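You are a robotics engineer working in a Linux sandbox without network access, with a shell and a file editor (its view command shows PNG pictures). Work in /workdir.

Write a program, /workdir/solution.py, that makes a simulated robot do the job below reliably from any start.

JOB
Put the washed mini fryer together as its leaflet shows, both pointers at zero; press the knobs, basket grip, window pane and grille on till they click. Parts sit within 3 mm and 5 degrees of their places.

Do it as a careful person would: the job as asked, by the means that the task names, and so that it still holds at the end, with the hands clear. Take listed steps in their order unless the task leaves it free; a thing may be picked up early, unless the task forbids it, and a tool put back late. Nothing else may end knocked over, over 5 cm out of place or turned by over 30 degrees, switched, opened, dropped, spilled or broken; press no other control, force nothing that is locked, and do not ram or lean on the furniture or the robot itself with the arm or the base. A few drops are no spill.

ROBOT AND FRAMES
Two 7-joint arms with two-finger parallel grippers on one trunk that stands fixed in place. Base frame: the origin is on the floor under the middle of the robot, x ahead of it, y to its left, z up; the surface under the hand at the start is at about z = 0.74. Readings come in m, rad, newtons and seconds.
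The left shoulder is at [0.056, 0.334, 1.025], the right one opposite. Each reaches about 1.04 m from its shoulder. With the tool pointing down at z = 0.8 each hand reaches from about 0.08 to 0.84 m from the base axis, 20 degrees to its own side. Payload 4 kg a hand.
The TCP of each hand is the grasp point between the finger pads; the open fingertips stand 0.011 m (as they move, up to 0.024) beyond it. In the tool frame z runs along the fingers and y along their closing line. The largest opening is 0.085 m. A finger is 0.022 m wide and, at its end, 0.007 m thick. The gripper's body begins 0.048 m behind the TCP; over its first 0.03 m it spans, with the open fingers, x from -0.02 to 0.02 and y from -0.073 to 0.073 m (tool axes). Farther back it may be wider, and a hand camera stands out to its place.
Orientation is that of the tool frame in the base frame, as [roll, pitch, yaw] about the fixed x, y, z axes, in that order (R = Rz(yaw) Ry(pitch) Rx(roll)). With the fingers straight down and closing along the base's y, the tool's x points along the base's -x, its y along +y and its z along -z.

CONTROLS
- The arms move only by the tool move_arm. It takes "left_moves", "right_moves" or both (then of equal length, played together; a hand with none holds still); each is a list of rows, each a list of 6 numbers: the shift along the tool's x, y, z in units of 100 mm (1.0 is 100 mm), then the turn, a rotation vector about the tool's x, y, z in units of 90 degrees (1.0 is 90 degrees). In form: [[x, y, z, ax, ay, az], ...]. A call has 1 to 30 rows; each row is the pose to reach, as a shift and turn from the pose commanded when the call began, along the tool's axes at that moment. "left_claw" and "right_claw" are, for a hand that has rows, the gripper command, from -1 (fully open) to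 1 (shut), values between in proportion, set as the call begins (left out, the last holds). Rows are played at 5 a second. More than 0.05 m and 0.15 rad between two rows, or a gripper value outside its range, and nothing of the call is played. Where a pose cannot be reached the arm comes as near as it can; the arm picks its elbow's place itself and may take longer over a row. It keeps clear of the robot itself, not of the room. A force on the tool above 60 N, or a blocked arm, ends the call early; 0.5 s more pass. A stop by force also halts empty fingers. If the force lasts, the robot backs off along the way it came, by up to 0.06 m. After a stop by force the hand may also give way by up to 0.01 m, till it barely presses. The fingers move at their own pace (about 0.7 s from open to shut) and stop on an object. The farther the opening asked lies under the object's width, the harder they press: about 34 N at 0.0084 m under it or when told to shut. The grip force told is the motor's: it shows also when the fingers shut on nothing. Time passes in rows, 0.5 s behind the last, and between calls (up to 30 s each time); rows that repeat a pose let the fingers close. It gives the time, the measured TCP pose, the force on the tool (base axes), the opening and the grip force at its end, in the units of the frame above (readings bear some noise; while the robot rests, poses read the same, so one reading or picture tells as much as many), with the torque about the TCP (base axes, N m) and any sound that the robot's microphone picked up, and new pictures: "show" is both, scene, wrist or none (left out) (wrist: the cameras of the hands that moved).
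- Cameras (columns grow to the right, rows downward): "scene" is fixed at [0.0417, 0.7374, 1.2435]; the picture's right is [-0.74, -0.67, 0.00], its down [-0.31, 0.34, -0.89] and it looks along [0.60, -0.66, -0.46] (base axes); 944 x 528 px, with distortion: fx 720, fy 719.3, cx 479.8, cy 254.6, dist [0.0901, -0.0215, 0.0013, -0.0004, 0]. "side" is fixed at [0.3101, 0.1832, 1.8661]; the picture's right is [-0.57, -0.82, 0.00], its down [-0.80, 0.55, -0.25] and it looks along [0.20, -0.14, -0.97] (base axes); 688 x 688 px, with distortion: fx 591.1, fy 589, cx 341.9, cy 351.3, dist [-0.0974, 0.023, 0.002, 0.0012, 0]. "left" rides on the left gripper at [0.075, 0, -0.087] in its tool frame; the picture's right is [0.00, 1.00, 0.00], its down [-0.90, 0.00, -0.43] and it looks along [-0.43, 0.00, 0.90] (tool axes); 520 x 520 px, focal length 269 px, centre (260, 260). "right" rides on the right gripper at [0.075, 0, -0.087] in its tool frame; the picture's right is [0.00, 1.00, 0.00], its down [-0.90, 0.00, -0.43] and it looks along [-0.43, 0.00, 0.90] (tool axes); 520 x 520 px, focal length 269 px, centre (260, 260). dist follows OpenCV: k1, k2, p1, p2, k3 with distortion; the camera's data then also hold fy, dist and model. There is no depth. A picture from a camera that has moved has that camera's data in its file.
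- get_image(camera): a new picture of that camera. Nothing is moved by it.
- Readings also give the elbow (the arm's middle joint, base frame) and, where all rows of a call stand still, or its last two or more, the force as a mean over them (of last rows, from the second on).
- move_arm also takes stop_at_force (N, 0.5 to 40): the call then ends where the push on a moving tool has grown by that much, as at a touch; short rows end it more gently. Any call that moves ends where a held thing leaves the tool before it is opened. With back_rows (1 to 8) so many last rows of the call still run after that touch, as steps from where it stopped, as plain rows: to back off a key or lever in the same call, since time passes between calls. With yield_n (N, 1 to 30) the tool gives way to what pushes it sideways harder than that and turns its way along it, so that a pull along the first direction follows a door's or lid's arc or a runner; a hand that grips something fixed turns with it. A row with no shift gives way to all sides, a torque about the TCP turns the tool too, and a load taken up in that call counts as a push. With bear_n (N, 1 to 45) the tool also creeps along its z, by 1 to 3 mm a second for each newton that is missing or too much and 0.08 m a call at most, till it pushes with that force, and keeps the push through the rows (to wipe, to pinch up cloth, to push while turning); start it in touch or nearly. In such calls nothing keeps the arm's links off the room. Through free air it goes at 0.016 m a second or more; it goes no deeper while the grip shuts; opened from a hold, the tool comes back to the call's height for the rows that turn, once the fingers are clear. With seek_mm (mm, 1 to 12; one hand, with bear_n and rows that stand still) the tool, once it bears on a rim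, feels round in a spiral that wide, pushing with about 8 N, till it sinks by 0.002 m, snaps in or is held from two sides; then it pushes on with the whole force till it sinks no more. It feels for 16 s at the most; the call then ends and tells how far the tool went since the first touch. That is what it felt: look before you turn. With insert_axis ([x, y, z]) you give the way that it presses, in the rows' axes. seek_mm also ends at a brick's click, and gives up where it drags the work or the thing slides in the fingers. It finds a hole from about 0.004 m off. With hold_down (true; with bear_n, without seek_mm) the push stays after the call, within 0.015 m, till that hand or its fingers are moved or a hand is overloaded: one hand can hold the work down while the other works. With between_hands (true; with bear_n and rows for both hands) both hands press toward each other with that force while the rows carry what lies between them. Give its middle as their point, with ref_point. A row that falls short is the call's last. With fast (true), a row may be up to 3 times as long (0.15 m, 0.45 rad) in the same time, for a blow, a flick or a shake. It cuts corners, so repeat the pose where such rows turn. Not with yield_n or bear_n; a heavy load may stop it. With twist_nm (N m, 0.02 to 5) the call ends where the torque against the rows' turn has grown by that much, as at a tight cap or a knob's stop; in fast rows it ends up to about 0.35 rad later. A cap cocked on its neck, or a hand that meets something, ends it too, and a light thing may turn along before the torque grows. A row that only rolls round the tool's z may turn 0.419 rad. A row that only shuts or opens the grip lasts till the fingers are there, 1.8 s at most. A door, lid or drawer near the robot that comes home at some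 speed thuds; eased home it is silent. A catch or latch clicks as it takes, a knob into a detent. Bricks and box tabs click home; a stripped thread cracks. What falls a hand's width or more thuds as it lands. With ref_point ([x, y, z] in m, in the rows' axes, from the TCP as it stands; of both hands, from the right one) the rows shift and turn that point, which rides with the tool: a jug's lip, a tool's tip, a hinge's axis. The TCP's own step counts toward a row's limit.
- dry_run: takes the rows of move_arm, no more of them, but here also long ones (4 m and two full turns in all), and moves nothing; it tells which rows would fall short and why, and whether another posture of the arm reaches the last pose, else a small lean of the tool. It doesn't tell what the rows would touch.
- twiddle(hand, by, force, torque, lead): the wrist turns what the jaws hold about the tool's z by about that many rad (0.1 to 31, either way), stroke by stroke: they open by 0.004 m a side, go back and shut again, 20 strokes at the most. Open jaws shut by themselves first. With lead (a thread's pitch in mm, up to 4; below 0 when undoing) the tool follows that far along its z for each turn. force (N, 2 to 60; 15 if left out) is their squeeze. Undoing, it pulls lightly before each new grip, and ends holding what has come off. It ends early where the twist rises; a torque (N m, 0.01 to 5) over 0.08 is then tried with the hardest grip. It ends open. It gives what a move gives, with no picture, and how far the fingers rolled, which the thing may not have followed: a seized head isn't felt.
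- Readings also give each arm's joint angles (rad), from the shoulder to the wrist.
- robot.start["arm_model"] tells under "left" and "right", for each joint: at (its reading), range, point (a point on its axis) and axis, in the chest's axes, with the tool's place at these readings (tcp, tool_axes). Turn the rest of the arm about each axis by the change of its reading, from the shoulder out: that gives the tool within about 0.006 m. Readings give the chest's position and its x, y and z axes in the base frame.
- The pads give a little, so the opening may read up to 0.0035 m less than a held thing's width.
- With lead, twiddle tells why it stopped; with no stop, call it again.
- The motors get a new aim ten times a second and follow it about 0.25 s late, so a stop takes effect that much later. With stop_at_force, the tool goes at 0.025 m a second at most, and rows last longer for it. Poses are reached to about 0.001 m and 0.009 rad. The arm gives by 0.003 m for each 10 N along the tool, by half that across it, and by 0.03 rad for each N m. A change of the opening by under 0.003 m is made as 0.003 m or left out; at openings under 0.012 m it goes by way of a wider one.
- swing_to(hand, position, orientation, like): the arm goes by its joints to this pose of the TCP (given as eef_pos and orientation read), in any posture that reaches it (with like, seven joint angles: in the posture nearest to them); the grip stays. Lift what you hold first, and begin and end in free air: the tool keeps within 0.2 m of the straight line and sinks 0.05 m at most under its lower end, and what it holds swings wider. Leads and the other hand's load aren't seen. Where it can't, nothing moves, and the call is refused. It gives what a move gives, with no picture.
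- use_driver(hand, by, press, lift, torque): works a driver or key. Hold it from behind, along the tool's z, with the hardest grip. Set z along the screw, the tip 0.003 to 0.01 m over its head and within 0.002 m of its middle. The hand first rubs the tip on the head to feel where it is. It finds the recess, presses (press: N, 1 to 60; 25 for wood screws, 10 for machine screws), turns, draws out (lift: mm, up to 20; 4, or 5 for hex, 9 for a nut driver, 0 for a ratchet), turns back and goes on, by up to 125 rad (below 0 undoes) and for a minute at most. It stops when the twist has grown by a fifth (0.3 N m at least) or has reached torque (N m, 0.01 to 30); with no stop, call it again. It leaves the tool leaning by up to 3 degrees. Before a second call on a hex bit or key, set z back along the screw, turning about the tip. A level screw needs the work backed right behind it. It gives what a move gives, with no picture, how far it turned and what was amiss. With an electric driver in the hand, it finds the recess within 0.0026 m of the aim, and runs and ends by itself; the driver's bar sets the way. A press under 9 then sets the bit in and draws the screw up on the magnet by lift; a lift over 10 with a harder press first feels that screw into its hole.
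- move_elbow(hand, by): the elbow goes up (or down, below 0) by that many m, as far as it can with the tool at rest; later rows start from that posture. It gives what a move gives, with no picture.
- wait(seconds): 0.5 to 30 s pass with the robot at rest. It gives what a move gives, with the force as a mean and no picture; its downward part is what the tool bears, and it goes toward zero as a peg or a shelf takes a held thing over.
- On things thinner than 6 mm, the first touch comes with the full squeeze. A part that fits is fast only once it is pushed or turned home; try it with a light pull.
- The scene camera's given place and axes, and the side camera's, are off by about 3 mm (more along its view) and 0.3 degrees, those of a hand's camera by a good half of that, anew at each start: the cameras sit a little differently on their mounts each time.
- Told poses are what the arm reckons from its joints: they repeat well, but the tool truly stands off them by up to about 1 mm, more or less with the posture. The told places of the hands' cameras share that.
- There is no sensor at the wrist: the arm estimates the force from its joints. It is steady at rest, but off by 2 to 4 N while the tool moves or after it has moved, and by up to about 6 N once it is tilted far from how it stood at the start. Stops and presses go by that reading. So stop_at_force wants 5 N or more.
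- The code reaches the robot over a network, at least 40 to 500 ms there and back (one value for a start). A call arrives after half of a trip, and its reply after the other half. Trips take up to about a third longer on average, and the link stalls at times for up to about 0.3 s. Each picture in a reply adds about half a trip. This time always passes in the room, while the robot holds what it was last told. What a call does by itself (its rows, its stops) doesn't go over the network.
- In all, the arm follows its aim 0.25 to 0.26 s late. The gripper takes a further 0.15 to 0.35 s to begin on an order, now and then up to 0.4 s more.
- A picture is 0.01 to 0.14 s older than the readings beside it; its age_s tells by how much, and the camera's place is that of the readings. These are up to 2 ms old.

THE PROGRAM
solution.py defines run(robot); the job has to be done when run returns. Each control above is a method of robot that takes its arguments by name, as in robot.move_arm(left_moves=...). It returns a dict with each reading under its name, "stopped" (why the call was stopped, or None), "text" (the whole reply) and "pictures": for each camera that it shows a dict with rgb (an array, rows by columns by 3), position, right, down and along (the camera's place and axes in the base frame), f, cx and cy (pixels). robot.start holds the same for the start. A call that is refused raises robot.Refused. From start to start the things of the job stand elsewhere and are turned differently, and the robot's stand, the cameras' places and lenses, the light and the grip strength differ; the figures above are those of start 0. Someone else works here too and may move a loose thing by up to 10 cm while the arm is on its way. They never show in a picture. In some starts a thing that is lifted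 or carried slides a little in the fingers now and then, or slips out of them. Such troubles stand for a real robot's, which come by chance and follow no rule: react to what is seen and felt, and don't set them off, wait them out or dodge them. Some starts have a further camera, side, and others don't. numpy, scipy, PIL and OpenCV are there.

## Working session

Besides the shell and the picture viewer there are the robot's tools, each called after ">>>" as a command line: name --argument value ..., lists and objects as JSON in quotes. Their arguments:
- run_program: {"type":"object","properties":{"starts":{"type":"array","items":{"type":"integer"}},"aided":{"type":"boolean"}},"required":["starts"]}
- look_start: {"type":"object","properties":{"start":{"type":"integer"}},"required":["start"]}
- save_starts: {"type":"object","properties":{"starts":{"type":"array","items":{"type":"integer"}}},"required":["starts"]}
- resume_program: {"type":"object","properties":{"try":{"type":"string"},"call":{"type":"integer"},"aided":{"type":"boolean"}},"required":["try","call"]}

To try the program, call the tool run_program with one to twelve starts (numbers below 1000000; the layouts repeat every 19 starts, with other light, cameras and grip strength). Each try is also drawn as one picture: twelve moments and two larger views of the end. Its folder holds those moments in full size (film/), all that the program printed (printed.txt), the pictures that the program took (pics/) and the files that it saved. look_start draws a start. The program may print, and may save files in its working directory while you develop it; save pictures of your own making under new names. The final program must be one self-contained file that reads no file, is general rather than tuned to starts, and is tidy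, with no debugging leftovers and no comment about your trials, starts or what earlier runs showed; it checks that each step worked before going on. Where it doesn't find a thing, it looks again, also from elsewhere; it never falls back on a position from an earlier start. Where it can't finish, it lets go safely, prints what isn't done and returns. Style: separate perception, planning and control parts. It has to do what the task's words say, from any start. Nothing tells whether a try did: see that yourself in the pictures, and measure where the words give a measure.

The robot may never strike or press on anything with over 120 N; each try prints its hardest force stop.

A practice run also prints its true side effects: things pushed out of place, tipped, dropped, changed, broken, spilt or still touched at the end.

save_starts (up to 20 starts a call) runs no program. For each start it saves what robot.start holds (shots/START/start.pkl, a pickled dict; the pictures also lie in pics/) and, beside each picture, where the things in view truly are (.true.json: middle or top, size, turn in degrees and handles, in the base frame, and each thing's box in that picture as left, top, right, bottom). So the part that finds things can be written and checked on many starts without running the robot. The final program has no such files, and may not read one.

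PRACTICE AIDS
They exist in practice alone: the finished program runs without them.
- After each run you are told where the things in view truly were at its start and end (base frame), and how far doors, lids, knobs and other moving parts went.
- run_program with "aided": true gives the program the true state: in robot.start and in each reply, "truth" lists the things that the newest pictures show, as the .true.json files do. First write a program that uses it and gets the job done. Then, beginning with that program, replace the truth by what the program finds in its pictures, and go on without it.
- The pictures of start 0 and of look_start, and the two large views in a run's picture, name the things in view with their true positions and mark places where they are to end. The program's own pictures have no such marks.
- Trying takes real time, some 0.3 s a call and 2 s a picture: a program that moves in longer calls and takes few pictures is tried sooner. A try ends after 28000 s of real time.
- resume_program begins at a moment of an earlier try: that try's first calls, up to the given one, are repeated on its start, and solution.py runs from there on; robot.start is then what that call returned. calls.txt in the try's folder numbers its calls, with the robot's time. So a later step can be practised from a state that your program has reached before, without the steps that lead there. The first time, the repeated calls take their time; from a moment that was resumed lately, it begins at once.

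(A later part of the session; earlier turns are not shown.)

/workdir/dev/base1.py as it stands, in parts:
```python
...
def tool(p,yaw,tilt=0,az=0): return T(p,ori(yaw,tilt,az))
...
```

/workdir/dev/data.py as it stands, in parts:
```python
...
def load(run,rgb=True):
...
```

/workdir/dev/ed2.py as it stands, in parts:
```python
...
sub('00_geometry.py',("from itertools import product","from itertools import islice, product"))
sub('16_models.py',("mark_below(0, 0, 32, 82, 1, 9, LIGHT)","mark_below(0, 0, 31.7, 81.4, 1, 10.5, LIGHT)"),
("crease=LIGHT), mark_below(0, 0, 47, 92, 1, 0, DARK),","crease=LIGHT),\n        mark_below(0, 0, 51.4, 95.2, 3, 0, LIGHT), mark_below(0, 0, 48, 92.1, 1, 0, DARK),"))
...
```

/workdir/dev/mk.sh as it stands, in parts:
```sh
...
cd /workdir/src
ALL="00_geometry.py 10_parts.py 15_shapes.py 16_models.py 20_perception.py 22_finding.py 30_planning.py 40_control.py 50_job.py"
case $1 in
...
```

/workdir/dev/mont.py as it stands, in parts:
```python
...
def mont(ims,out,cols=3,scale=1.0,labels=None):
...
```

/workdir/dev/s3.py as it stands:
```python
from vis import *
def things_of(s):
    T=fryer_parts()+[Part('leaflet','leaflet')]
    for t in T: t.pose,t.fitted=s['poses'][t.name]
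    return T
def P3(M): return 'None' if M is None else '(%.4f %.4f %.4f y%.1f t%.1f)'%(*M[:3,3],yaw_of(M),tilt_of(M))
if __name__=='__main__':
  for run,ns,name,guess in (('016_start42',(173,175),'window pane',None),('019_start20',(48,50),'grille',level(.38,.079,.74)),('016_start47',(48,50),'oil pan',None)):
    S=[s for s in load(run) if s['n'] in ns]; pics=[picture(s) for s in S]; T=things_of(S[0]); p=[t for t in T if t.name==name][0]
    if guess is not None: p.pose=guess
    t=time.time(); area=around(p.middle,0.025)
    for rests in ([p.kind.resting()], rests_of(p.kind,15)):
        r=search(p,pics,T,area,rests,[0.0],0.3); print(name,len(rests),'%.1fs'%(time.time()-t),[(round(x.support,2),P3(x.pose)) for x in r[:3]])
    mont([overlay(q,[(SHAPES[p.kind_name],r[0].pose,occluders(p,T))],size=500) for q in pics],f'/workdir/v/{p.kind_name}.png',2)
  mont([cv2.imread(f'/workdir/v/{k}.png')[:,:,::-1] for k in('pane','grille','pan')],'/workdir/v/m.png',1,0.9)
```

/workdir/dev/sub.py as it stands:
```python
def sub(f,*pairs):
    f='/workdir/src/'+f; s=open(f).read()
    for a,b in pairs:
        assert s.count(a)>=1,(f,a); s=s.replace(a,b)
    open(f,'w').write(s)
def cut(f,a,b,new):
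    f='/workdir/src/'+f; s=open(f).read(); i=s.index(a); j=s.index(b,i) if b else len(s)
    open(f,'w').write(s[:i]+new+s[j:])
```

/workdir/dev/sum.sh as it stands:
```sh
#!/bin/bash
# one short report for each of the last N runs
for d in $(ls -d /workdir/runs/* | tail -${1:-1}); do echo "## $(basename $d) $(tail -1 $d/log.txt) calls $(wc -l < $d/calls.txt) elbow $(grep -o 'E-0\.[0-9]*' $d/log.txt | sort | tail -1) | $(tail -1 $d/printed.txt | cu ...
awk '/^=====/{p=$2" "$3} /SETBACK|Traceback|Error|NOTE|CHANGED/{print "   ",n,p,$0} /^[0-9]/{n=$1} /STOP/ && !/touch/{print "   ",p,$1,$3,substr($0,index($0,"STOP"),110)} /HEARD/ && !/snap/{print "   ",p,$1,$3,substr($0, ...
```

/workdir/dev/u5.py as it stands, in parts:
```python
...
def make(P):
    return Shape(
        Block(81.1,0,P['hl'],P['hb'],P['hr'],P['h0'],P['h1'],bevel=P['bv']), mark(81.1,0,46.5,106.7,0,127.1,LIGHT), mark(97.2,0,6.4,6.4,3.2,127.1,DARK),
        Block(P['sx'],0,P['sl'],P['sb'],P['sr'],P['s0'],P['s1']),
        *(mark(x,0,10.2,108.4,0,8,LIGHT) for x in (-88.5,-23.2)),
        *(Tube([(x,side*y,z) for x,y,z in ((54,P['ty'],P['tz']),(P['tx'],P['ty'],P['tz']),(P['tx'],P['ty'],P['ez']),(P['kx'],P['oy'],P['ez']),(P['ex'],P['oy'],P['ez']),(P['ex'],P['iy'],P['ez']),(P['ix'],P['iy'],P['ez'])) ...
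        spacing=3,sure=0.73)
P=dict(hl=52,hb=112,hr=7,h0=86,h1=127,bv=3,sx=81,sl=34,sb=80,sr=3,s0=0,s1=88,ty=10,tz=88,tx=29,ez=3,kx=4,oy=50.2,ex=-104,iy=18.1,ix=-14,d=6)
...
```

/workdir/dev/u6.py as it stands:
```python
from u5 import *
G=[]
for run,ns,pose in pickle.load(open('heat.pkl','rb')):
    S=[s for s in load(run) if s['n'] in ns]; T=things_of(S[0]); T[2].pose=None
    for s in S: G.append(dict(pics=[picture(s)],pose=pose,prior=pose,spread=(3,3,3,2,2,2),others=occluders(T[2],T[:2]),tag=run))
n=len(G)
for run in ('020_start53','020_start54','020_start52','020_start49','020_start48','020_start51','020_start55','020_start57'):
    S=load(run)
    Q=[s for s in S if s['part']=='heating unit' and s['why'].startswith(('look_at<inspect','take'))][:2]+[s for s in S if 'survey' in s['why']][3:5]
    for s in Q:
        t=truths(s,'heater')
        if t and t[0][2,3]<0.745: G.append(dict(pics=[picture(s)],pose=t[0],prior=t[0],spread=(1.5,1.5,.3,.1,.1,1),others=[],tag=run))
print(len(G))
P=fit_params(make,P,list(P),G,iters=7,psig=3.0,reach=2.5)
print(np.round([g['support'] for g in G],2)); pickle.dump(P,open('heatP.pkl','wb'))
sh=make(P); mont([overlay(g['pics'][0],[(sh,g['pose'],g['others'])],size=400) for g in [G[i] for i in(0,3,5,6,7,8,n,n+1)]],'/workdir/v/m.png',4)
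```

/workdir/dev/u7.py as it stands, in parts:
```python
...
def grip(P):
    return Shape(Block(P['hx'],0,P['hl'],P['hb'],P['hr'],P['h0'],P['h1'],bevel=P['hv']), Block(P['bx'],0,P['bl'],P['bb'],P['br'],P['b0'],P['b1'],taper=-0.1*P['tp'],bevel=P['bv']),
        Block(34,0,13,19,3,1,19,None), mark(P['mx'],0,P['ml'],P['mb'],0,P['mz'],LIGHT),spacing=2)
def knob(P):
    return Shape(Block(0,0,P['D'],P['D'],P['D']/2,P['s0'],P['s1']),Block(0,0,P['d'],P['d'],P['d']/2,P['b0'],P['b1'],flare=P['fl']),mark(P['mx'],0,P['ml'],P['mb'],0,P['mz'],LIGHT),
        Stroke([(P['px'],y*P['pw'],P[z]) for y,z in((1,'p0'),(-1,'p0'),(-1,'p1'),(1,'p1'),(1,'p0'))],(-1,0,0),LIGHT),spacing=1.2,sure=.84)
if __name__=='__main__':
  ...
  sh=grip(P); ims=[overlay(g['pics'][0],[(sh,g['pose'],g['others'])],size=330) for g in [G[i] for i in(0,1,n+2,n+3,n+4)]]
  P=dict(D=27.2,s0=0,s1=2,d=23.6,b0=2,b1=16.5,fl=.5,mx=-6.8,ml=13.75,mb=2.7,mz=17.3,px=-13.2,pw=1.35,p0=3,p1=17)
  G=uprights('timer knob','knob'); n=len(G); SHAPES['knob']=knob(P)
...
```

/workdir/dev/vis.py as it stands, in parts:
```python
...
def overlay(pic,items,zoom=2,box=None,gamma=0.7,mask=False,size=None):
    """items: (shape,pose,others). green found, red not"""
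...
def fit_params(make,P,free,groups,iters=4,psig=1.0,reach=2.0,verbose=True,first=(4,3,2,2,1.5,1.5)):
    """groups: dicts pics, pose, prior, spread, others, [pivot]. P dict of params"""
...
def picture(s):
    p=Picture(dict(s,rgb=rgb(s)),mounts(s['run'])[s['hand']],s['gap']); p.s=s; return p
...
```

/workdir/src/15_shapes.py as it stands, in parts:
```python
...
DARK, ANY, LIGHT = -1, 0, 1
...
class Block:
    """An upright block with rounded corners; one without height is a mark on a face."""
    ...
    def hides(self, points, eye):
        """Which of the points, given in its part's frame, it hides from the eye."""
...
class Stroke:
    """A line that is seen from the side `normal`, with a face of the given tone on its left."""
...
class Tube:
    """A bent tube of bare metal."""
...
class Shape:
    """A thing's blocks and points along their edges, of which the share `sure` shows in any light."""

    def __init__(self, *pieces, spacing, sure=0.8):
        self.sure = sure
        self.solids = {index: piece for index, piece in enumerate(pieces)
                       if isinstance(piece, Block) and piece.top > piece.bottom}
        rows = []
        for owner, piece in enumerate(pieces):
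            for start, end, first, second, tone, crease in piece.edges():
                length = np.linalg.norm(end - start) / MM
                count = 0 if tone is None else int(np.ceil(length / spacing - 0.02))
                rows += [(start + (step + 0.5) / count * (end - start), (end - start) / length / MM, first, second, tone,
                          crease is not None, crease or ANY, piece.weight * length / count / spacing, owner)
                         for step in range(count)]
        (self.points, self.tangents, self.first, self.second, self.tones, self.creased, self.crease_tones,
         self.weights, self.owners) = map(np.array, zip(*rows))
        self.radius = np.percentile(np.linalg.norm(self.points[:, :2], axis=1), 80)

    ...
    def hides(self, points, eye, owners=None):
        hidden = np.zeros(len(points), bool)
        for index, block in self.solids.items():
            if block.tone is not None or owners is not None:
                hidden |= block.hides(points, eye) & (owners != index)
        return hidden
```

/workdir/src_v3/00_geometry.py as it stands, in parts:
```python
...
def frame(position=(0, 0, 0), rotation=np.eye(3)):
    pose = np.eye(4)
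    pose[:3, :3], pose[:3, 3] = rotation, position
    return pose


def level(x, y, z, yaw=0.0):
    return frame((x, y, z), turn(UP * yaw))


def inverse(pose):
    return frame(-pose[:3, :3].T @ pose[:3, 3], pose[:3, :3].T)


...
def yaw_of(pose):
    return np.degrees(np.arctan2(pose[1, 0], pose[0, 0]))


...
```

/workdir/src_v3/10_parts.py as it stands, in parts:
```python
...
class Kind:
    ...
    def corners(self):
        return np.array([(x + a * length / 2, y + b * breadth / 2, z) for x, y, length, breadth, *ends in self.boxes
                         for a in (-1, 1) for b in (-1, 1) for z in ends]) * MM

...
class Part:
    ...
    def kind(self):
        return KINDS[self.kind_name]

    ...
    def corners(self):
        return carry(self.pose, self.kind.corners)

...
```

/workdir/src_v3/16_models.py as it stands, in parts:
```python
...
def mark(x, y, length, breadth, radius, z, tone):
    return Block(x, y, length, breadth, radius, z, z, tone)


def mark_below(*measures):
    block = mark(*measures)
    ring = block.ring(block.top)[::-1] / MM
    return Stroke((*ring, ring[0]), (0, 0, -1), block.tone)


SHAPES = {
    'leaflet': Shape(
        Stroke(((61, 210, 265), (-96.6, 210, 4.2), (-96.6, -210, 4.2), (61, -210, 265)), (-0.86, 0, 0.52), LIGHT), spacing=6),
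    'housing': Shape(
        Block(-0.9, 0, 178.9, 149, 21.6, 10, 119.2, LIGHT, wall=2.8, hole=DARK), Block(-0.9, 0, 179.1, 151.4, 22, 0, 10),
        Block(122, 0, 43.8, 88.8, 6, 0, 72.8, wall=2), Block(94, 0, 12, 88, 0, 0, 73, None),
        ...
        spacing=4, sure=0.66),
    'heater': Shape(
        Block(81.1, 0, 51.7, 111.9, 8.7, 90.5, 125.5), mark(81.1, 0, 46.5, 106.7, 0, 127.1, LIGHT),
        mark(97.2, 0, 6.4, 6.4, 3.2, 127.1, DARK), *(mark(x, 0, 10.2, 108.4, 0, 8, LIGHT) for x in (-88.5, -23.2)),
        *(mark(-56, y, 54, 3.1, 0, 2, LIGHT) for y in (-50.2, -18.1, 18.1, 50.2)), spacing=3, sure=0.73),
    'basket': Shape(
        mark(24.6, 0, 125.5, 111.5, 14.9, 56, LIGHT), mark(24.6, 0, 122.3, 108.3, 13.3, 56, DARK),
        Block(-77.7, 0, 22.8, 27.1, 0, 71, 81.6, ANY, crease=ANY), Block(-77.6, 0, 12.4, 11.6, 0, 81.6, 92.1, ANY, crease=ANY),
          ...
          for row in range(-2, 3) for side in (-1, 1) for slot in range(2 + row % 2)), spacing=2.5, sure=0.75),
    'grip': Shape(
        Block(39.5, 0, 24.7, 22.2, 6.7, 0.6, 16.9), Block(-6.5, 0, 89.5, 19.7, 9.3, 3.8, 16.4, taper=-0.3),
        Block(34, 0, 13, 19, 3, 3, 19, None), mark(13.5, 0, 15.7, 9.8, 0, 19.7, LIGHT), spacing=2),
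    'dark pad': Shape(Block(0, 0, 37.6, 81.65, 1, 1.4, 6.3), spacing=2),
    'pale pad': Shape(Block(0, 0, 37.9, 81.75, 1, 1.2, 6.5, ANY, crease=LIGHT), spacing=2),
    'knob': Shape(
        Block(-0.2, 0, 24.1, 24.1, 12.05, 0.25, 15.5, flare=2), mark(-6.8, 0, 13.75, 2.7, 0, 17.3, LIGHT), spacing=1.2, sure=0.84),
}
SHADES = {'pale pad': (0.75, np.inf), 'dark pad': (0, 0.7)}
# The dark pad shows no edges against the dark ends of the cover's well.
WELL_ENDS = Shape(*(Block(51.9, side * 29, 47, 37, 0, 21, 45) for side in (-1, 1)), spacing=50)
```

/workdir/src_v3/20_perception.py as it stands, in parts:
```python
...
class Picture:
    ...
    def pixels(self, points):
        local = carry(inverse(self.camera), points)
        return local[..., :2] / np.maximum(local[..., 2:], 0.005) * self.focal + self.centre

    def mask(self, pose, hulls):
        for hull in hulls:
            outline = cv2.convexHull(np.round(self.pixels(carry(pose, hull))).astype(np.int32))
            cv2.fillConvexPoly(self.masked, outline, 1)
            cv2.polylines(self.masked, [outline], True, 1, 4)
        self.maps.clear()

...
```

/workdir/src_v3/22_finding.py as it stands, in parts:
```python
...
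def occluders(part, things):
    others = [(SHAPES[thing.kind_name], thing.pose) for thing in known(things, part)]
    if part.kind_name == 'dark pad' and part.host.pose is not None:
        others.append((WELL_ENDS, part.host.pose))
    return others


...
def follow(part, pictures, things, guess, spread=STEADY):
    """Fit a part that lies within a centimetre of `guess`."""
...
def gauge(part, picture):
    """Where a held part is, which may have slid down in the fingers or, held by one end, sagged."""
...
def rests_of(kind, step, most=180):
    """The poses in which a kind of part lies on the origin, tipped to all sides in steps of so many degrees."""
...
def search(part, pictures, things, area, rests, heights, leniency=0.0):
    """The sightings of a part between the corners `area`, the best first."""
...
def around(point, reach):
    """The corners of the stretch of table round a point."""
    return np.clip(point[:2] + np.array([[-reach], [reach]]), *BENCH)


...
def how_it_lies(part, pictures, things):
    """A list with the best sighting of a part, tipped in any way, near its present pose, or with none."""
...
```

View /workdir/v/m.png

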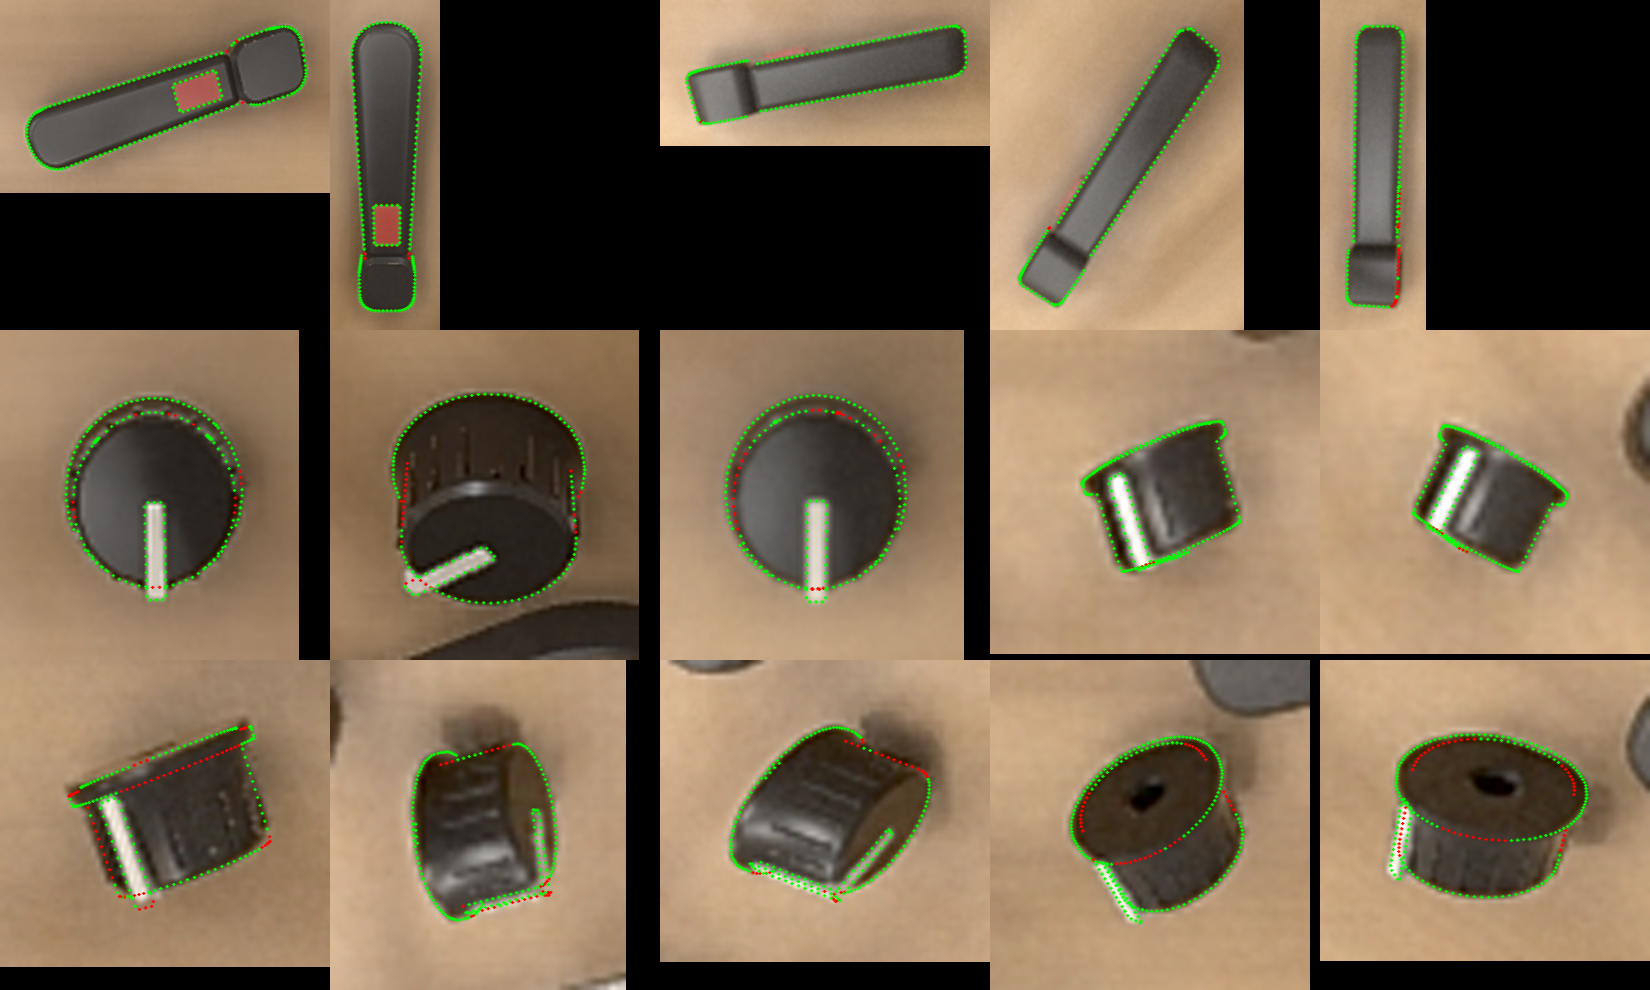

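```bash
cd /workdir/dev; python - <<'E'
from sub import *
sub('15_shapes.py',('''    def __init__(self, *pieces, spacing, sure=0.8):
        self.sure = sure
''','''    def __init__(self, *pieces, spacing, sure=0.8, matt=False):
        self.sure = sure
        self.matt = matt        # its blocks don't stand out from each other
'''),('''                hidden |= block.hides(points, eye) & (owners != index)
''','''                hidden |= block.hides(points, eye) & (owners != index)
            if self.matt and owners is not None:
                hidden |= block.hides(points, 2 * points - eye) & (owners != index) & np.isin(owners, list(self.solids))
'''))
s=open('u7.py').read()
s=s.replace("        Block(34,0,13,19,3,1,19,None), mark(","        mark(").replace("spacing=2)","spacing=2,matt=True)").replace("spacing=1.2,sure=.84)","mark_below(0,0,P['hd'],P['hd'],P['hd']/2,0,DARK),spacing=1.2,sure=.84,matt=True)")
s=s.replace("Block(0,0,P['D'],P['D'],P['D']/2,P['s0'],P['s1']),Block(0,0,P['d'],P['d'],P['d']/2,P['b0'],P['b1'],flare=P['fl'])","Block(P['x'],0,P['D'],P['D'],P['D']/2,P['s0'],P['s1']),Block(P['x'],0,P['d'],P['d'],P['d']/2,2,P['b1'],flare=P['fl'])").replace("b0=2,b1=16.5,fl","x=-.2,hd=6,b1=16.5,fl").replace("Block(P['bx'],0,P['bl']","Block(P['bx'],0,P['bl']")
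open('u7.py','w').write(s)
s=open('u5.py').read().replace("spacing=3,sure=0.73)","*(mark_below(x,0,10.2,108.4,0,6,ANY) for x in (-88.5,-23.2)),spacing=3,sure=0.73,matt=True)"); open('u5.py','w').write(s)
s=open('u6.py').read().replace("P=fit_params(make,P,list(P)","P=dict(pickle.load(open('heatP.pkl','rb')),d=4.5,ix=-18); P=fit_params(make,P,[k for k in P if k not in('d','ix')]"); open('u6.py','w').write(s)
E
python u6.py; python u7.py
```

```text
41
0 support 0.726 min 0.37 maxstep 0.34
6 support 0.737 min 0.40 maxstep 0.12
{'hl': 51.87, 'hb': 111.82, 'hr': 9.21, 'h0': 89.14, 'h1': 127.08, 'bv': 1.86, 'sx': 79.17, 'sl': 35.38, 'sb': 79.23, 'sr': 3.31, 's0': 0.07, 's1': 88.47, 'ty': 10.79, 'tz': 89.36, 'tx': 27.0, 'ez': 3.23, 'kx': 1.22, 'oy': 50.13, 'ex': -105.23, 'iy': 18.07, 'ix': -18.0, 'd': 4.5}
drift mean [ 0.45  0.59  0.05 -0.06  0.07 -0.19] sd [1.09 1.2  0.77 0.33 0.55 0.41]
[0.54 0.42 0.4  0.65 0.59 0.67 0.71 0.58 0.63 0.59 0.62 0.79 0.84 0.82
 0.74 0.78 0.82 0.82 0.75 0.8  0.79 0.84 0.82 0.81 0.81 0.77 0.73 0.77
 0.79 0.77 0.72 0.81 0.81 0.83 0.8  0.78 0.78 0.8  0.82 0.79 0.76]
[(np.float64(0.79), '(0.5577 0.1319 0.7528 y100.4 t92.4)', array([-0.1, -1. , -0. ])), (np.float64(0.71), '(0.5384 0.1288 0.7515 y99.1 t87.2)', array([-0.1,  1. ,  0. ])), (np.float64(0.64), '(0.5581 0.1309 0.7541 y-80.6 t94.4)', array([-0.2,  1. , -0.1])), (np.float64(0.64), '(0.5571 0.1359 0.7558 y100.3 t92.4)', array([-0., -1., -0.]))]
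0 support 0.896 min 0.68 maxstep 1.05
6 support 0.943 min 0.83 maxstep 0.00
{'hx': 39.83, 'hl': 23.91, 'hb': 22.34, 'hr': 6.77, 'h0': 0.68, 'h1': 19.06, 'hv': 1.99, 'bx': -6.45, 'bl': 89.96, 'bb': 19.8, 'br': 9.34, 'b0': 2.48, 'b1': 18.25, 'tp': 3.0, 'bv': 2.47, 'mx': 13.64, 'ml': 15.65, 'mb': 9.77, 'mz': 18.78}
drift mean [ 0.16 -0.14 -0.01  0.13 -0.14 -0.22] sd [0.36 0.3  0.11 0.19 0.62 0.35]
[0.96 0.98 0.97 0.95 0.96 0.95 0.95 0.95 0.96 0.97 0.9  0.95 0.97 0.94
 0.96 0.97 0.9  0.97 0.96 0.96 0.97 0.95 0.83 0.97 0.95 0.83 0.97 0.95
 0.83] 0.9473869596353018
[(np.float64(0.8), '(0.6077 0.2538 0.7524 y-67.5 t91.1)', array([-0.8,  0.6, -0. ])), (np.float64(0.79), '(0.6078 0.2537 0.7524 y-68.2 t91.5)', array([-0.3,  0.9, -0. ])), (np.float64(0.78), '(0.6077 0.2538 0.7528 y137.8 t91.8)', array([ 1. , -0.1, -0. ])), (np.float64(0.78), '(0.6078 0.2537 0.7527 y-69.5 t91.4)', array([ 0.5,  0.8, -0. ]))]
0 support 0.839 min 0.71 maxstep 0.93
6 support 0.892 min 0.71 maxstep 0.15
{'D': 28.04, 's0': 0.3, 's1': 1.65, 'd': 23.73, 'x': -0.15, 'hd': 6.18, 'b1': 15.96, 'fl': 2.14, 'mx': -6.82, 'ml': 13.94, 'mb': 2.83, 'mz': 17.34, 'px': -13.31, 'pw': 1.81, 'p0': 2.48, 'p1': 17.6}
drift mean [-0.27 -0.13 -0.03  0.13  0.28 -0.45] sd [0.35 0.2  0.08 0.43 0.68 0.62]
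[0.94 0.92 0.93 0.94 0.93 0.94 0.85 0.92 0.96 0.97 0.93 0.95 0.91 0.96
 0.91 0.93 0.94 0.94 0.96 0.96 0.95 0.92 0.9  0.9  0.71 0.83 0.8  0.89
 0.89] 0.9493607598990618
```

```bash
cd /workdir/dev; python - <<'E'
from sub import *
cut('16_models.py',"    'heater': Shape(","    'basket': Shape(",'''    'heater': Shape(
        Block(81.1, 0, 51.9, 111.8, 9.2, 89.1, 127.1, bevel=1.9), Block(79.2, 0, 35.4, 79.2, 3.3, 0, 89.1),
        mark(81.1, 0, 46.5, 106.7, 0, 127.1, LIGHT), mark(97.2, 0, 6.4, 6.4, 3.2, 127.1, DARK),
        *(mark(x, 0, 10.2, 108.4, 0, 8, LIGHT) for x in (-88.5, -23.2)),
        *(Tube([(x, side * y, z) for x, y, z in ELEMENT], 4) for side in (-1, 1)), spacing=3, sure=0.6, matt=True),
''')
cut('16_models.py',"    'grip': Shape(","    'dark pad': Shape(",'''    'grip': Shape(
        Block(39.8, 0, 23.9, 22.3, 6.8, 0.7, 19, bevel=2), Block(-6.45, 0, 90, 19.8, 9.3, 2.5, 18.25, taper=-0.3, bevel=2.5),
        mark(13.6, 0, 15.7, 9.8, 0, 18.8, LIGHT), spacing=2, matt=True),
''')
cut('16_models.py',"    'knob': Shape(","}\nSHADES",'''    'knob': Shape(
        Block(-0.15, 0, 28, 28, 14, 0.3, 1.8), Block(-0.15, 0, 24, 24, 12, 1.8, 15.9, flare=0.5),
        mark(-6.8, 0, 13.9, 2.8, 0, 17.3, LIGHT), mark_below(0, 0, 6.2, 6.2, 3.1, 0, DARK),
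        Stroke([(-13.3, y, z) for y, z in ((1.8, 2.5), (-1.8, 2.5), (-1.8, 17.5), (1.8, 17.5), (1.8, 2.5))], (-1, 0, 0), LIGHT),
        spacing=1.2, sure=0.8, matt=True),
''')
sub('16_models.py',("SHAPES = {","ELEMENT = ((54, 10.8, 89.3), (27, 10.8, 89.3), (27, 10.8, 3.2), (1.2, 50.1, 3.2), (-105.2, 50.1, 3.2), (-105.2, 18.1, 3.2),\n           (-18, 18.1, 3.2))\nSHAPES = {"))
E
cat > u8.py <<'E'
from s3 import *
from collections import defaultdict
old={}; exec(''.join(open(f'/workdir/src_v3/{f}.py').read() for f in('00_geometry','10_parts','15_shapes','16_models')),old)
NEW=dict(SHAPES); OLD=dict(old['SHAPES'])
for s in OLD.values(): s.__class__=Shape; s.matt=False; s.solids={k:Block(**vars(b)) for k,b in s.solids.items()}
R=defaultdict(list)
for run in [os.path.basename(d) for d in sorted(glob.glob('/workdir/runs/01[69]*'))]+['020_start53','020_start54']:
    for s in load(run):
        T=things_of(s); p=([t for t in T if t.name==s['part']] or [None])[0]
        if p is None or p.pose is None or p.kind_name not in sys.argv[1:]: continue
        why=s['why'].split('<'); why=why[1] if why[0]=='look_at' else why[0]
        if why not in('inspect','take','check_hold'): continue
        pic=picture(s); jobs=[]
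        if why=='check_hold':
            p.pose=pic.tool@inverse(s['hold'][2][0]); jobs.append((p,'held',lambda:gauge(p,pic)))
        else: jobs.append((p,why+' seated'*int(p.on_fryer),lambda:follow(p,[pic],T,p.pose)))
        if p.kind_name=='knob' and (why=='check_hold' or p.on_fryer):
            def host():
                if why=='check_hold': pic.mask(p.pose,p.kind.corners.reshape(-1,8,3))
                return follow(p.host,[pic],T,p.host.pose,(1.5,1.5,.3,.1,.1,.7))
            jobs.append((p.host,'host',host))
        for q,tag,f in jobs:
            SHAPES.update(OLD); a=f(); SHAPES.update(NEW); b=f(); d=inverse(a.pose)@b.pose
            if a.support>0.6: R[q.kind_name,tag].append([a.support,b.support,*(d[:3,3]*1e3),yaw_of(d)])
for k,v in sorted(R.items()):
    v=np.array(v); print(k,len(v),'old %.2f/%.2f new %.2f/%.2f'%(v[:,0].mean(),v[:,0].min(),v[:,1].mean(),v[:,1].min()),'d',v[:,2:].mean(0).round(2),'sd',v[:,2:].std(0).round(2))
E
python u8.py knob grip heater
```

```text
('grip', 'held') 12 old 0.90/0.77 new 0.90/0.77 d [ 0.55  0.01  0.42 -0.01] sd [0.75 0.06 1.48 0.05]
('grip', 'inspect') 12 old 0.96/0.93 new 0.96/0.92 d [ 0.02 -0.02  0.01  0.02] sd [0.01 0.01 0.02 0.01]
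('grip', 'inspect seated') 16 old 0.91/0.85 new 0.92/0.84 d [-0.03  0.01  0.   -0.  ] sd [0.07 0.02 0.02 0.02]
('grip', 'take') 9 old 0.95/0.91 new 0.95/0.88 d [0.09 0.   0.02 0.  ] sd [0.16 0.01 0.1  0.01]
('grip', 'take seated') 7 old 0.85/0.80 new 0.86/0.80 d [ 0.35  0.01  0.1  -0.01] sd [0.13 0.01 0.08 0.01]
('heater', 'held') 10 old 0.89/0.87 new 0.77/0.76 d [ 0.04 -0.37  0.05  0.06] sd [0.03 0.28 0.06 0.03]
('heater', 'host') 36 old 0.87/0.77 new 0.80/0.67 d [ 0.03 -0.1   0.06  0.05] sd [0.02 0.2  0.04 0.06]
('heater', 'inspect') 10 old 0.89/0.83 new 0.79/0.74 d [ 0.   -0.09  0.05  0.03] sd [0.02 0.08 0.02 0.02]
('heater', 'inspect seated') 9 old 0.91/0.84 new 0.85/0.80 d [ 0.01 -0.07  0.06  0.03] sd [0.01 0.1  0.02 0.03]
('heater', 'take') 9 old 0.91/0.88 new 0.82/0.79 d [ 0.03 -0.36  0.05  0.11] sd [0.01 0.1  0.01 0.04]
('knob', 'held') 17 old 0.89/0.66 new 0.89/0.74 d [ 0.01 -0.03 -0.19 -0.39] sd [0.05 0.05 0.11 0.79]
('knob', 'inspect') 31 old 0.94/0.83 new 0.94/0.89 d [ 0.06 -0.02 -0.05 -0.12] sd [0.06 0.05 0.03 0.35]
('knob', 'inspect seated') 17 old 0.95/0.93 new 0.94/0.92 d [-0.16 -0.16 -0.08 -1.02] sd [0.05 0.06 0.02 0.42]
('knob', 'take') 21 old 0.95/0.91 new 0.92/0.83 d [-0.02  0.03 -0.01 -0.26] sd [0.03 0.06 0.03 0.78]
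('knob', 'take seated') 2 old 0.93/0.92 new 0.92/0.91 d [-0.    0.03  0.03  0.05] sd [0.01 0.   0.   0.05]
```

```bash
cd /workdir; bash dev/sum.sh 3 60 | sed -n '/start54/,/start55/p' | tail -n +17 | cut -c1-170; grep -B3 -A1 "right arm was stopped" runs/020_start54/log.txt | cut -c1-250
```

```text
 240 basket grip NOTE righting None166
 window pane 294 convey<insert<bring STOP 11 (right hand): the held thing left the tool HEARD thud
 window pane 294 convey<insert<bring HEARD thud
 295 window pane SETBACK the window pane is not in the fingers
 306 window pane NOTE found window pane (0.4841 -0.2281 0.7539 y-28.5 t178.6)
 306 window pane NOTE righting (('right',), '(0.5000 -0.2601 0.7543 y30.0 t178.6)')197
 327 window pane NOTE found window pane (0.5000 -0.2594 0.7536 y-150.2 t179.7)
 327 window pane NOTE righting (('right',), '(0.5369 -0.3347 0.7870 y-150.0 t70.1)')208
 window pane 330 travel<take<bring STOP 8 (right hand): the arm was blocked (upper arm on something outside) 
 330 window pane SETBACK the right arm was stopped on its way
 341 window pane NOTE found window pane (0.5002 -0.2595 0.7538 y-150.2 t179.6)
 341 window pane NOTE righting (('right',), '(0.5369 -0.3347 0.7870 y-150.0 t70.0)')220
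 window pane 344 travel<take<bring STOP 8 (right hand): the arm was blocked (upper arm on something outside) 
 344 window pane SETBACK the right arm was stopped on its way
 355 window pane NOTE found window pane (0.5001 -0.2595 0.7538 y-150.2 t179.7)
 355 window pane NOTE righting (('right',), '(0.5369 -0.3347 0.7870 y-150.0 t70.2)')294
 379 window pane NOTE found window pane (0.5201 -0.3071 0.7402 y30.7 t0.0)
 407 grease filter NOTE DROP grease filter pad frac 0.52 tilt 48 (0.6751 0.1456 0.9025 y-8.2 t48.1)
 grease filter 408 convey<insert<bring HEARD thud
 410 grease filter SETBACK the grease filter pad is not in the fingers
 423 grease filter NOTE found grease filter pad (0.6546 0.1624 0.7399 y-2.4 t0.0)
 449 charcoal filter GAUGE 0.84 d[ 0.2 -1.8 -2.6] a0.7 NOTE slid
 458 grille NOTE righting None cpu325
 464 grille MEASURE grille (0.8086 -0.4003 0.7394 y20.7 t0.8) CHANGED
 474 grille NOTE DROP grille frac 0.38 tilt 45 (0.7086 -0.2657 0.8620 y0.2 t45.6)
 477 grille SETBACK the grille is not in the fingers
 488 grille NOTE found grille (0.7647 -0.1524 0.7500 y-7.9 t177.2)
 488 grille NOTE righting None cpu346
 494 grille MEASURE grille (0.7138 -0.2375 0.7521 y-5.4 t179.8) CHANGED
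 496 grille NOTE righting (('right',), '(0.5400 -0.2600 0.7512 y30.0 t179.8)') cpu351
 557 grille NOTE found grille (0.5396 -0.2609 0.7512 y-149.8 t176.9)
 557 grille NOTE righting (('right',), '(0.5399 -0.2597 0.7536 y-150.0 t176.9)') cpu501
 622 grille NOTE found grille (0.5397 -0.2604 0.7512 y-150.0 t177.5)
 622 grille NOTE righting (('right',), '(0.5398 -0.2599 0.7534 y-150.0 t177.5)') cpu641
 648 grille NOTE found grille (0.6326 -0.1426 0.7779 y39.5 t77.9)
 648 grille NOTE righting None cpu735
 672 grille NOTE found grille (0.5943 -0.1459 0.7749 y-69.3 t105.7)
 672 grille NOTE righting None cpu812
 grille 673 travel<drag<bring STOP 11 (right hand): the force on the tool passed its limit at 60 N (the readings are from after the stop) 
 673 grille SETBACK the right arm was stopped on its way
 731 grille NOTE found grille (0.5216 -0.0480 0.9169 y91.0 t84.5)
 734 grille SETBACK the grille has moved
 791 grille NOTE found grille (0.5358 -0.2629 0.7511 y-151.8 t177.8)
 791 grille NOTE righting (('right',), '(0.4970 -0.2958 0.7899 y-138.9 t69.2)') cpu1093
 817 grille NOTE found grille (0.4786 -0.2699 0.7399 y51.8 t0.0)
## 020_start55 END cpu 1098 wall 4546 calls 269 elbow E-0.41 | Not done: fitting the heating unit, fitting the temperature knob, fitting the ti
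328 840 travel<take<bring  r [0.4911, -0.2963, 0.8041] n9 F[1.6, 0.7, 2.2] g67.8/0 E-0.47/0.10  
329 842 travel<take<bring  r [0.4909, -0.2959, 0.8042] n0 F[0.8, -0.2, 1.3] g67.8/0 E-0.41/0.04  
330 845 travel<take<bring  r [0.5231, -0.2859, 0.8152] n8 F[-0.8, 1.5, -0.5] g67.8/0 E-0.47/0.07 STOP  8 (right hand): the arm was blocked (upper arm on something outside) 
  SETBACK the right arm was stopped on its way
331 847 rise<recover<persist  r [0.5229, -0.2858, 0.8547] n4 F[-0.2, -0.4, -1.3] g67.8/0 E-0.47/0.07  
--
342 881 travel<take<bring  r [0.4908, -0.2969, 0.8042] n9 F[0.2, -0.7, -0.4] g67.8/0 E-0.43/0.07  
343 883 travel<take<bring  r [0.4911, -0.2968, 0.8045] n0 F[0.5, -0.1, -0.8] g67.8/0 E-0.40/0.03  
344 916 travel<take<bring  r [0.5229, -0.2874, 0.8139] n8 F[-1.5, 0.3, -0.6] g67.8/0 E-0.47/0.07 STOP  8 (right hand): the arm was blocked (upper arm on something outside) 
  SETBACK the right arm was stopped on its way
345 919 rise<recover<persist  r [0.5227, -0.2874, 0.8541] n4 F[-0.1, -0.7, -1.1] g67.8/0 E-0.47/0.07  
--
  SEATED False [ -51.6  -94.9 -108.9] a126.8
  NOTE righting None cpu812
673 2329 travel<drag<bring  r [0.578, -0.1541, 0.8606] n11 F[-1.1, -0.5, 0.6] g0.0/0 E-0.39/0.07 STOP  11 (right hand): the force on the tool passed its limit at 60 N (the readings are from after the stop) 
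  SETBACK the right arm was stopped on its way
674 2331 rise<recover<persist  r [0.5775, -0.1538, 0.9008] n4 F[-0.9, -0.8, 0.2] g6.1/0 E-0.39/0.07  
```

```bash
cd /workdir; sed -n '/^496 /,/^557 /p' runs/020_start54/log.txt | grep -v "travel\|^ *follow" | cut -c1-190 | head -34; python3 - <<'E'
import re,glob,collections
R=collections.defaultdict(list)
for f in sorted(glob.glob('/workdir/runs/0[12]*/log.txt'))[-22:]:
    for l in open(f):
        m=re.search(r'^\d+ \d+ (\S+) .* r \[([^\]]*)\].* E(-[\d.]+)/([\d.]+)',l)
        if m and float(m[3])<-0.425: R[m[1]].append((f.split('/')[-2][-2:],m[3],m[4],m[2]))
for k,v in R.items(): print(k,len(v),sorted(v,key=lambda x:float(x[1]))[:4])
E
```

```text
496 PIC r look_at<inspect<locate true ([0.713, -0.238, 0.746], -5.0, 180)
  MEASURE grille (0.7140 -0.2379 0.7522 y-5.3 t179.8) 
  SEATED False [  66.3 -189.2 -130.8] a179.7
  NOTE righting (('right',), '(0.5400 -0.2600 0.7512 y30.0 t179.8)') cpu351
  TAKE ('right',) spin -95 lean [ 0. -0.] w 52 (0.7140 -0.2379 0.7522 y-5.3 t179.8) -> (0.5400 -0.2600 0.7512 y30.0 t179.8)
498 PIC r take<bring<fit true ([0.713, -0.238, 0.746], -5.0, 180)
499 1501 shift<take<bring  r [0.7106, -0.2685, 0.7777] n3 F[1.8, -0.3, 1.8] g70.1/0 E-0.28/0.02  
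500 1504 lower<take<bring {'stop_at_force': 7} r [0.7103, -0.2676, 0.7611] n6 F[-0.5, -0.5, 2.0] g70.1/0 E-0.28/0.02  
501 1506 grip<take<bring  r [0.7107, -0.2678, 0.7615] n1 F[-0.4, -0.5, 2.2] g51.8/37 E-0.28/0.02  
502 1508 rise<convey<set_down  r [0.7109, -0.2682, 0.7865] n3 F[-0.6, 2.1, 1.6] g51.8/36 E-0.28/0.02  
503 1511 convey<set_down<bring  r [0.5545, -0.2864, 0.7918] n8 F[0.4, 1.1, 0.2] g51.8/37 E-0.31/0.01  
504 1514 lower<set_down<bring {'stop_at_force': 7} r [0.554, -0.2867, 0.7617] n9 F[-0.9, -0.1, 4.5] g51.8/37 E-0.31/0.01  
505 1516 grip<release<set_down  r [0.5541, -0.2865, 0.7594] n1 F[0.1, -0.6, 0.4] g60.2/0 E-0.31/0.01  
506 1518 release<set_down<bring  r [0.5546, -0.2871, 0.8197] n4 F[0.7, 0.8, 0.5] g60.2/0 E-0.32/0.01  
507 1520 rise<release<set_down  r [0.5543, -0.2867, 0.8749] n4 F[0.1, 0.1, -0.3] g60.2/0 E-0.32/0.01  
511 PIC r look_at<look_twice<guesses_nearby true ([0.539, -0.261, 0.746], 30.0, 180)
513 PIC r look_at<look_twice<guesses_nearby true ([0.539, -0.261, 0.746], 30.0, 180)
  SEARCH grille r1 h1 cpu354 
  SEARCH grille r1 h9 cpu356 
  SEARCH grille r6 h1 cpu360 0.76(0.5397 -0.2594 0.7560 y-149.7 t171.9)
515 PIC r look_at<look_twice<find true ([0.539, -0.261, 0.746], 30.0, 180)
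517 PIC r look_at<look_twice<find true ([0.539, -0.261, 0.746], 30.0, 180)
  SEARCH grille r1 h1 cpu362 
  SEARCH grille r184 h1 cpu370 0.77(0.5396 -0.2609 0.7512 y-149.8 t176.9) 0.76(0.5397 -0.2611 0.7514 y-149.9 t175.4) 0.73(0.5399 -0.2615 0.7524 y30.2 t173.1)
  SEARCH grille r6 h9 cpu374 0.61(0.6022 -0.1434 0.8660 y120.7 t88.6) 0.55(0.5458 -0.0565 0.8894 y-178.7 t178.7)
  SEARCH grille r106 h1 cpu392 0.76(0.5397 -0.2593 0.7566 y-149.9 t170.4) 0.76(0.5397 -0.2594 0.7560 y-149.7 t171.9) 0.76(0.5397 -0.2593 0.7565 y-150.1 t169.6)
  SEARCH grille r106 h9 cpu430 0.86(0.5683 -0.1311 0.8604 y53.4 t65.3) 0.66(0.4980 -0.1103 0.9023 y83.2 t102.0) 0.60(0.5012 -0.0848 0.9149 y118.2 t101.2)
519 PIC r look_at<look_twice<find true ([0.539, -0.261, 0.746], 30.0, 180)
521 PIC r look_at<look_twice<find true ([0.539, -0.261, 0.746], 30.0, 180)
  SEARCH grille r1 h5 cpu432 
  SEARCH grille r184 h5 cpu441 
523 PIC r look_at<look_twice<find true ([0.539, -0.261, 0.746], 30.0, 180)
  SEARCH grille r1 h1 cpu441 
  SEARCH grille r184 h1 cpu443 
travel<take<bring 33 [('54', '-0.49', '0.08', '0.5203, -0.2902, 0.8109'), ('54', '-0.48', '0.10', '0.6719, -0.2396, 0.9253'), ('50', '-0.47', '0.11', '0.6272, -0.2442, 0.9262'), ('51', '-0.47', '0.11', '0.638, -0.2505, 0.9251')]
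shift<take<bring 17 [('45', '-0.47', '0.11', '0.6171, -0.2468, 0.9056'), ('54', '-0.47', '0.06', '0.5193, -0.2942, 0.7842'), ('41', '-0.46', '0.09', '0.7001, -0.2452, 0.9053'), ('42', '-0.46', '0.10', '0.6125, -0.2437, 0.9051')]
lower<take<bring 18 [('42', '-0.47', '0.10', '0.6131, -0.2438, 0.862'), ('45', '-0.47', '0.11', '0.6172, -0.2472, 0.863'), ('54', '-0.47', '0.06', '0.5191, -0.2942, 0.7649'), ('41', '-0.46', '0.10', '0.7003, -0.2453, 0.8627')]
grip<take<bring 18 [('42', '-0.47', '0.10', '0.6127, -0.2438, 0.8623'), ('45', '-0.47', '0.11', '0.6168, -0.2472, 0.8631'), ('46', '-0.47', '0.11', '0.6861, -0.2358, 0.8633'), ('54', '-0.47', '0.06', '0.5192, -0.2943, 0.7651')]
rise<convey<insert 16 [('45', '-0.47', '0.11', '0.6168, -0.2471, 0.8879'), ('41', '-0.46', '0.10', '0.6999, -0.2448, 0.8873'), ('42', '-0.46', '0.10', '0.613, -0.2438, 0.8872'), ('46', '-0.46', '0.11', '0.6857, -0.2354, 0.8869')]
travel<look_at<survey 6 [('41', '-0.44', '0.11', '0.5117, -0.3494, 1.0303'), ('41', '-0.43', '0.10', '0.5116, -0.3487, 1.0314'), ('45', '-0.43', '0.09', '0.5099, -0.3484, 1.0308'), ('45', '-0.43', '0.09', '0.5102, -0.349, 1.0307')]
rake<bring<fit 1 [('46', '-0.44', '0.04', '0.8274, -0.3851, 0.7669')]
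rise<rake<bring 1 [('46', '-0.43', '0.04', '0.8279, -0.3859, 0.808')]
rise<recover<persist 2 [('54', '-0.47', '0.07', '0.5229, -0.2858, 0.8547'), ('54', '-0.47', '0.07', '0.5227, -0.2874, 0.8541')]
rise<convey<set_down 2 [('54', '-0.47', '0.06', '0.5193, -0.2942, 0.7903'), ('54', '-0.46', '0.04', '0.5547, -0.2982, 0.7916')]
```

```bash
cd /workdir/dev; cat > u9.py <<'E'
from s3 import *
S=load('020_start54'); ims=[]
for n,pose in ((557,None),(648,None),(672,None),(731,None)):
    k=[i for i,s in enumerate(S) if s['n']==n][0]; nxt=S[k+1]; T=things_of(S[k]); p=T[11]
    pics=[picture(s) for s in S[k-1:k+1]]; r=how_it_lies(p,pics,T); print(n,[(round(x.support,2),round(x.seen,2),P3(x.pose)) for x in r],[t for t in S[k]['truth'] if 'grille' in t['name']][:1])
    for q in pics:
        px=q.pixels(p.middle); box=np.clip([px[0]-110,px[1]-110,px[0]+110,px[1]+110],0,520).astype(int)
        ims.append(overlay(q,[(SHAPES['grille'],r[0].pose,occluders(p,T))] if r else [],size=380,box=box))
mont(ims,'/workdir/v/m.png',4)
E
python u9.py
```

```text
557 [] [{'name': 'vent grille', 'centre': [0.539, -0.261, 0.746], 'size': [0.096, 0.052, 0.011], 'yaw': -60.0, 'tilt': 180, 'foot_top_z': [0.74, 0.751]}]/workdir/dev/vis.py:20: RuntimeWarning: divide by zero encountered in scalar divide
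  if size: zoom=min(size/(x1-x0),size/(y1-y0))
Traceback (most recent call last):
  File "/workdir/dev/u9.py", line 8, in <module>
    ims.append(overlay(q,[(SHAPES['grille'],r[0].pose,occluders(p,T))] if r else [],size=380,box=box))
               ~~~~~~~^^^^^^^^^^^^^^^^^^^^^^^^^^^^^^^^^^^^^^^^^^^^^^^^^^^^^^^^^^^^^^^^^^^^^^^^^^^^^^^
  File "/workdir/dev/vis.py", line 23, in overlay
    im=cv2.resize(im[y0:y1,x0:x1],None,fx=zoom,fy=zoom,interpolation=cv2.INTER_CUBIC)
cv2.error: OpenCV(4.12.0) /io/opencv/modules/imgproc/src/resize.cpp:4208: error: (-215:Assertion failed) !ssize.empty() in function 'resize'
```

```bash
cd /workdir/dev; grep -n "SEARCH.*0\.[0-9][0-9](" ../runs/020_start54/log.txt | sed -n '/0.7779\|0.7749\|0.9169/p' | cut -c1-140; cat > u9.py <<'E'
from s3 import *
S=load('020_start54'); ims=[]
for n,at in ((496,(.714,-.238,.746)),(517,(.5396,-.2609,.746)),(648,(.6326,-.1426,.778)),(672,(.5943,-.1459,.775)),(731,(.5216,-.048,.917))):
    k=[i for i,s in enumerate(S) if s['n']==n][0]; T=things_of(S[k]); p=T[11]; p.pose=level(*at)@frame(-p.kind.middle)
    pics=[picture(s) for s in S[k-1:k+1]]; r=search(p,pics,T,around(p.middle,.025),rests_of(p.kind,15),[0.] if at[2]<.8 else [.12,.126,.132,.138],.1); print(n,[(round(x.support,2),round(x.seen,2),P3(x.pose)) for x in r[:2]],[(t['centre'],t['tilt']) for t in S[k]['truth'] if 'grille' in t['name']][:1])
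    for q in pics:
        px=q.pixels(p.middle); box=np.clip([px[0]-100,px[1]-100,px[0]+100,px[1]+100],0,520).astype(int)
        ims.append(overlay(q,[(SHAPES['grille'],r[0].pose,occluders(p,T))] if r else [],size=380,box=box if min(box[2:]-box[:2])>9 else (0,0,520,520)))
mont(ims,'/workdir/v/m.png',4)
E
python u9.py
```

```text
1004:  SEARCH grille r184 h1 cpu730 0.82(0.6326 -0.1426 0.7779 y39.5 t77.9) 0.77(0.6140 -0.1510 0.7889 y-159.1 t102.2)
1049:  SEARCH grille r184 h1 cpu811 0.84(0.5943 -0.1459 0.7749 y-69.3 t105.7) 0.70(0.5853 -0.1455 0.8044 y-4.9 t97.8)
1098:  SEARCH grille r184 h5 cpu923 0.79(0.5216 -0.0480 0.9169 y91.0 t84.5)
496 [(np.float64(0.86), np.float64(2.0), '(0.7140 -0.2377 0.7521 y-5.3 t179.2)'), (np.float64(0.86), np.float64(2.0), '(0.7140 -0.2379 0.7522 y174.7 t179.2)')] [([0.713, -0.238, 0.746], 180)]
517 [(np.float64(0.77), np.float64(2.0), '(0.5396 -0.2609 0.7512 y30.2 t177.0)'), (np.float64(0.77), np.float64(2.0), '(0.5396 -0.2609 0.7512 y-149.8 t176.9)')] [([0.539, -0.261, 0.746], 180)]
648 [(np.float64(0.81), np.float64(0.87), '(0.6065 -0.1532 0.7797 y-36.6 t102.2)'), (np.float64(0.77), np.float64(0.82), '(0.6124 -0.1495 0.7962 y-166.5 t102.1)')] [([0.539, -0.26, 0.746], 180)]
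672 [(np.float64(0.81), np.float64(1.04), '(0.5970 -0.1485 0.7853 y-64.7 t104.1)'), (np.float64(0.71), np.float64(1.23), '(0.5850 -0.1449 0.8082 y-4.4 t97.8)')] [([0.535, -0.263, 0.746], 180)]
731 [] [([0.535, -0.263, 0.746], 180)]
```

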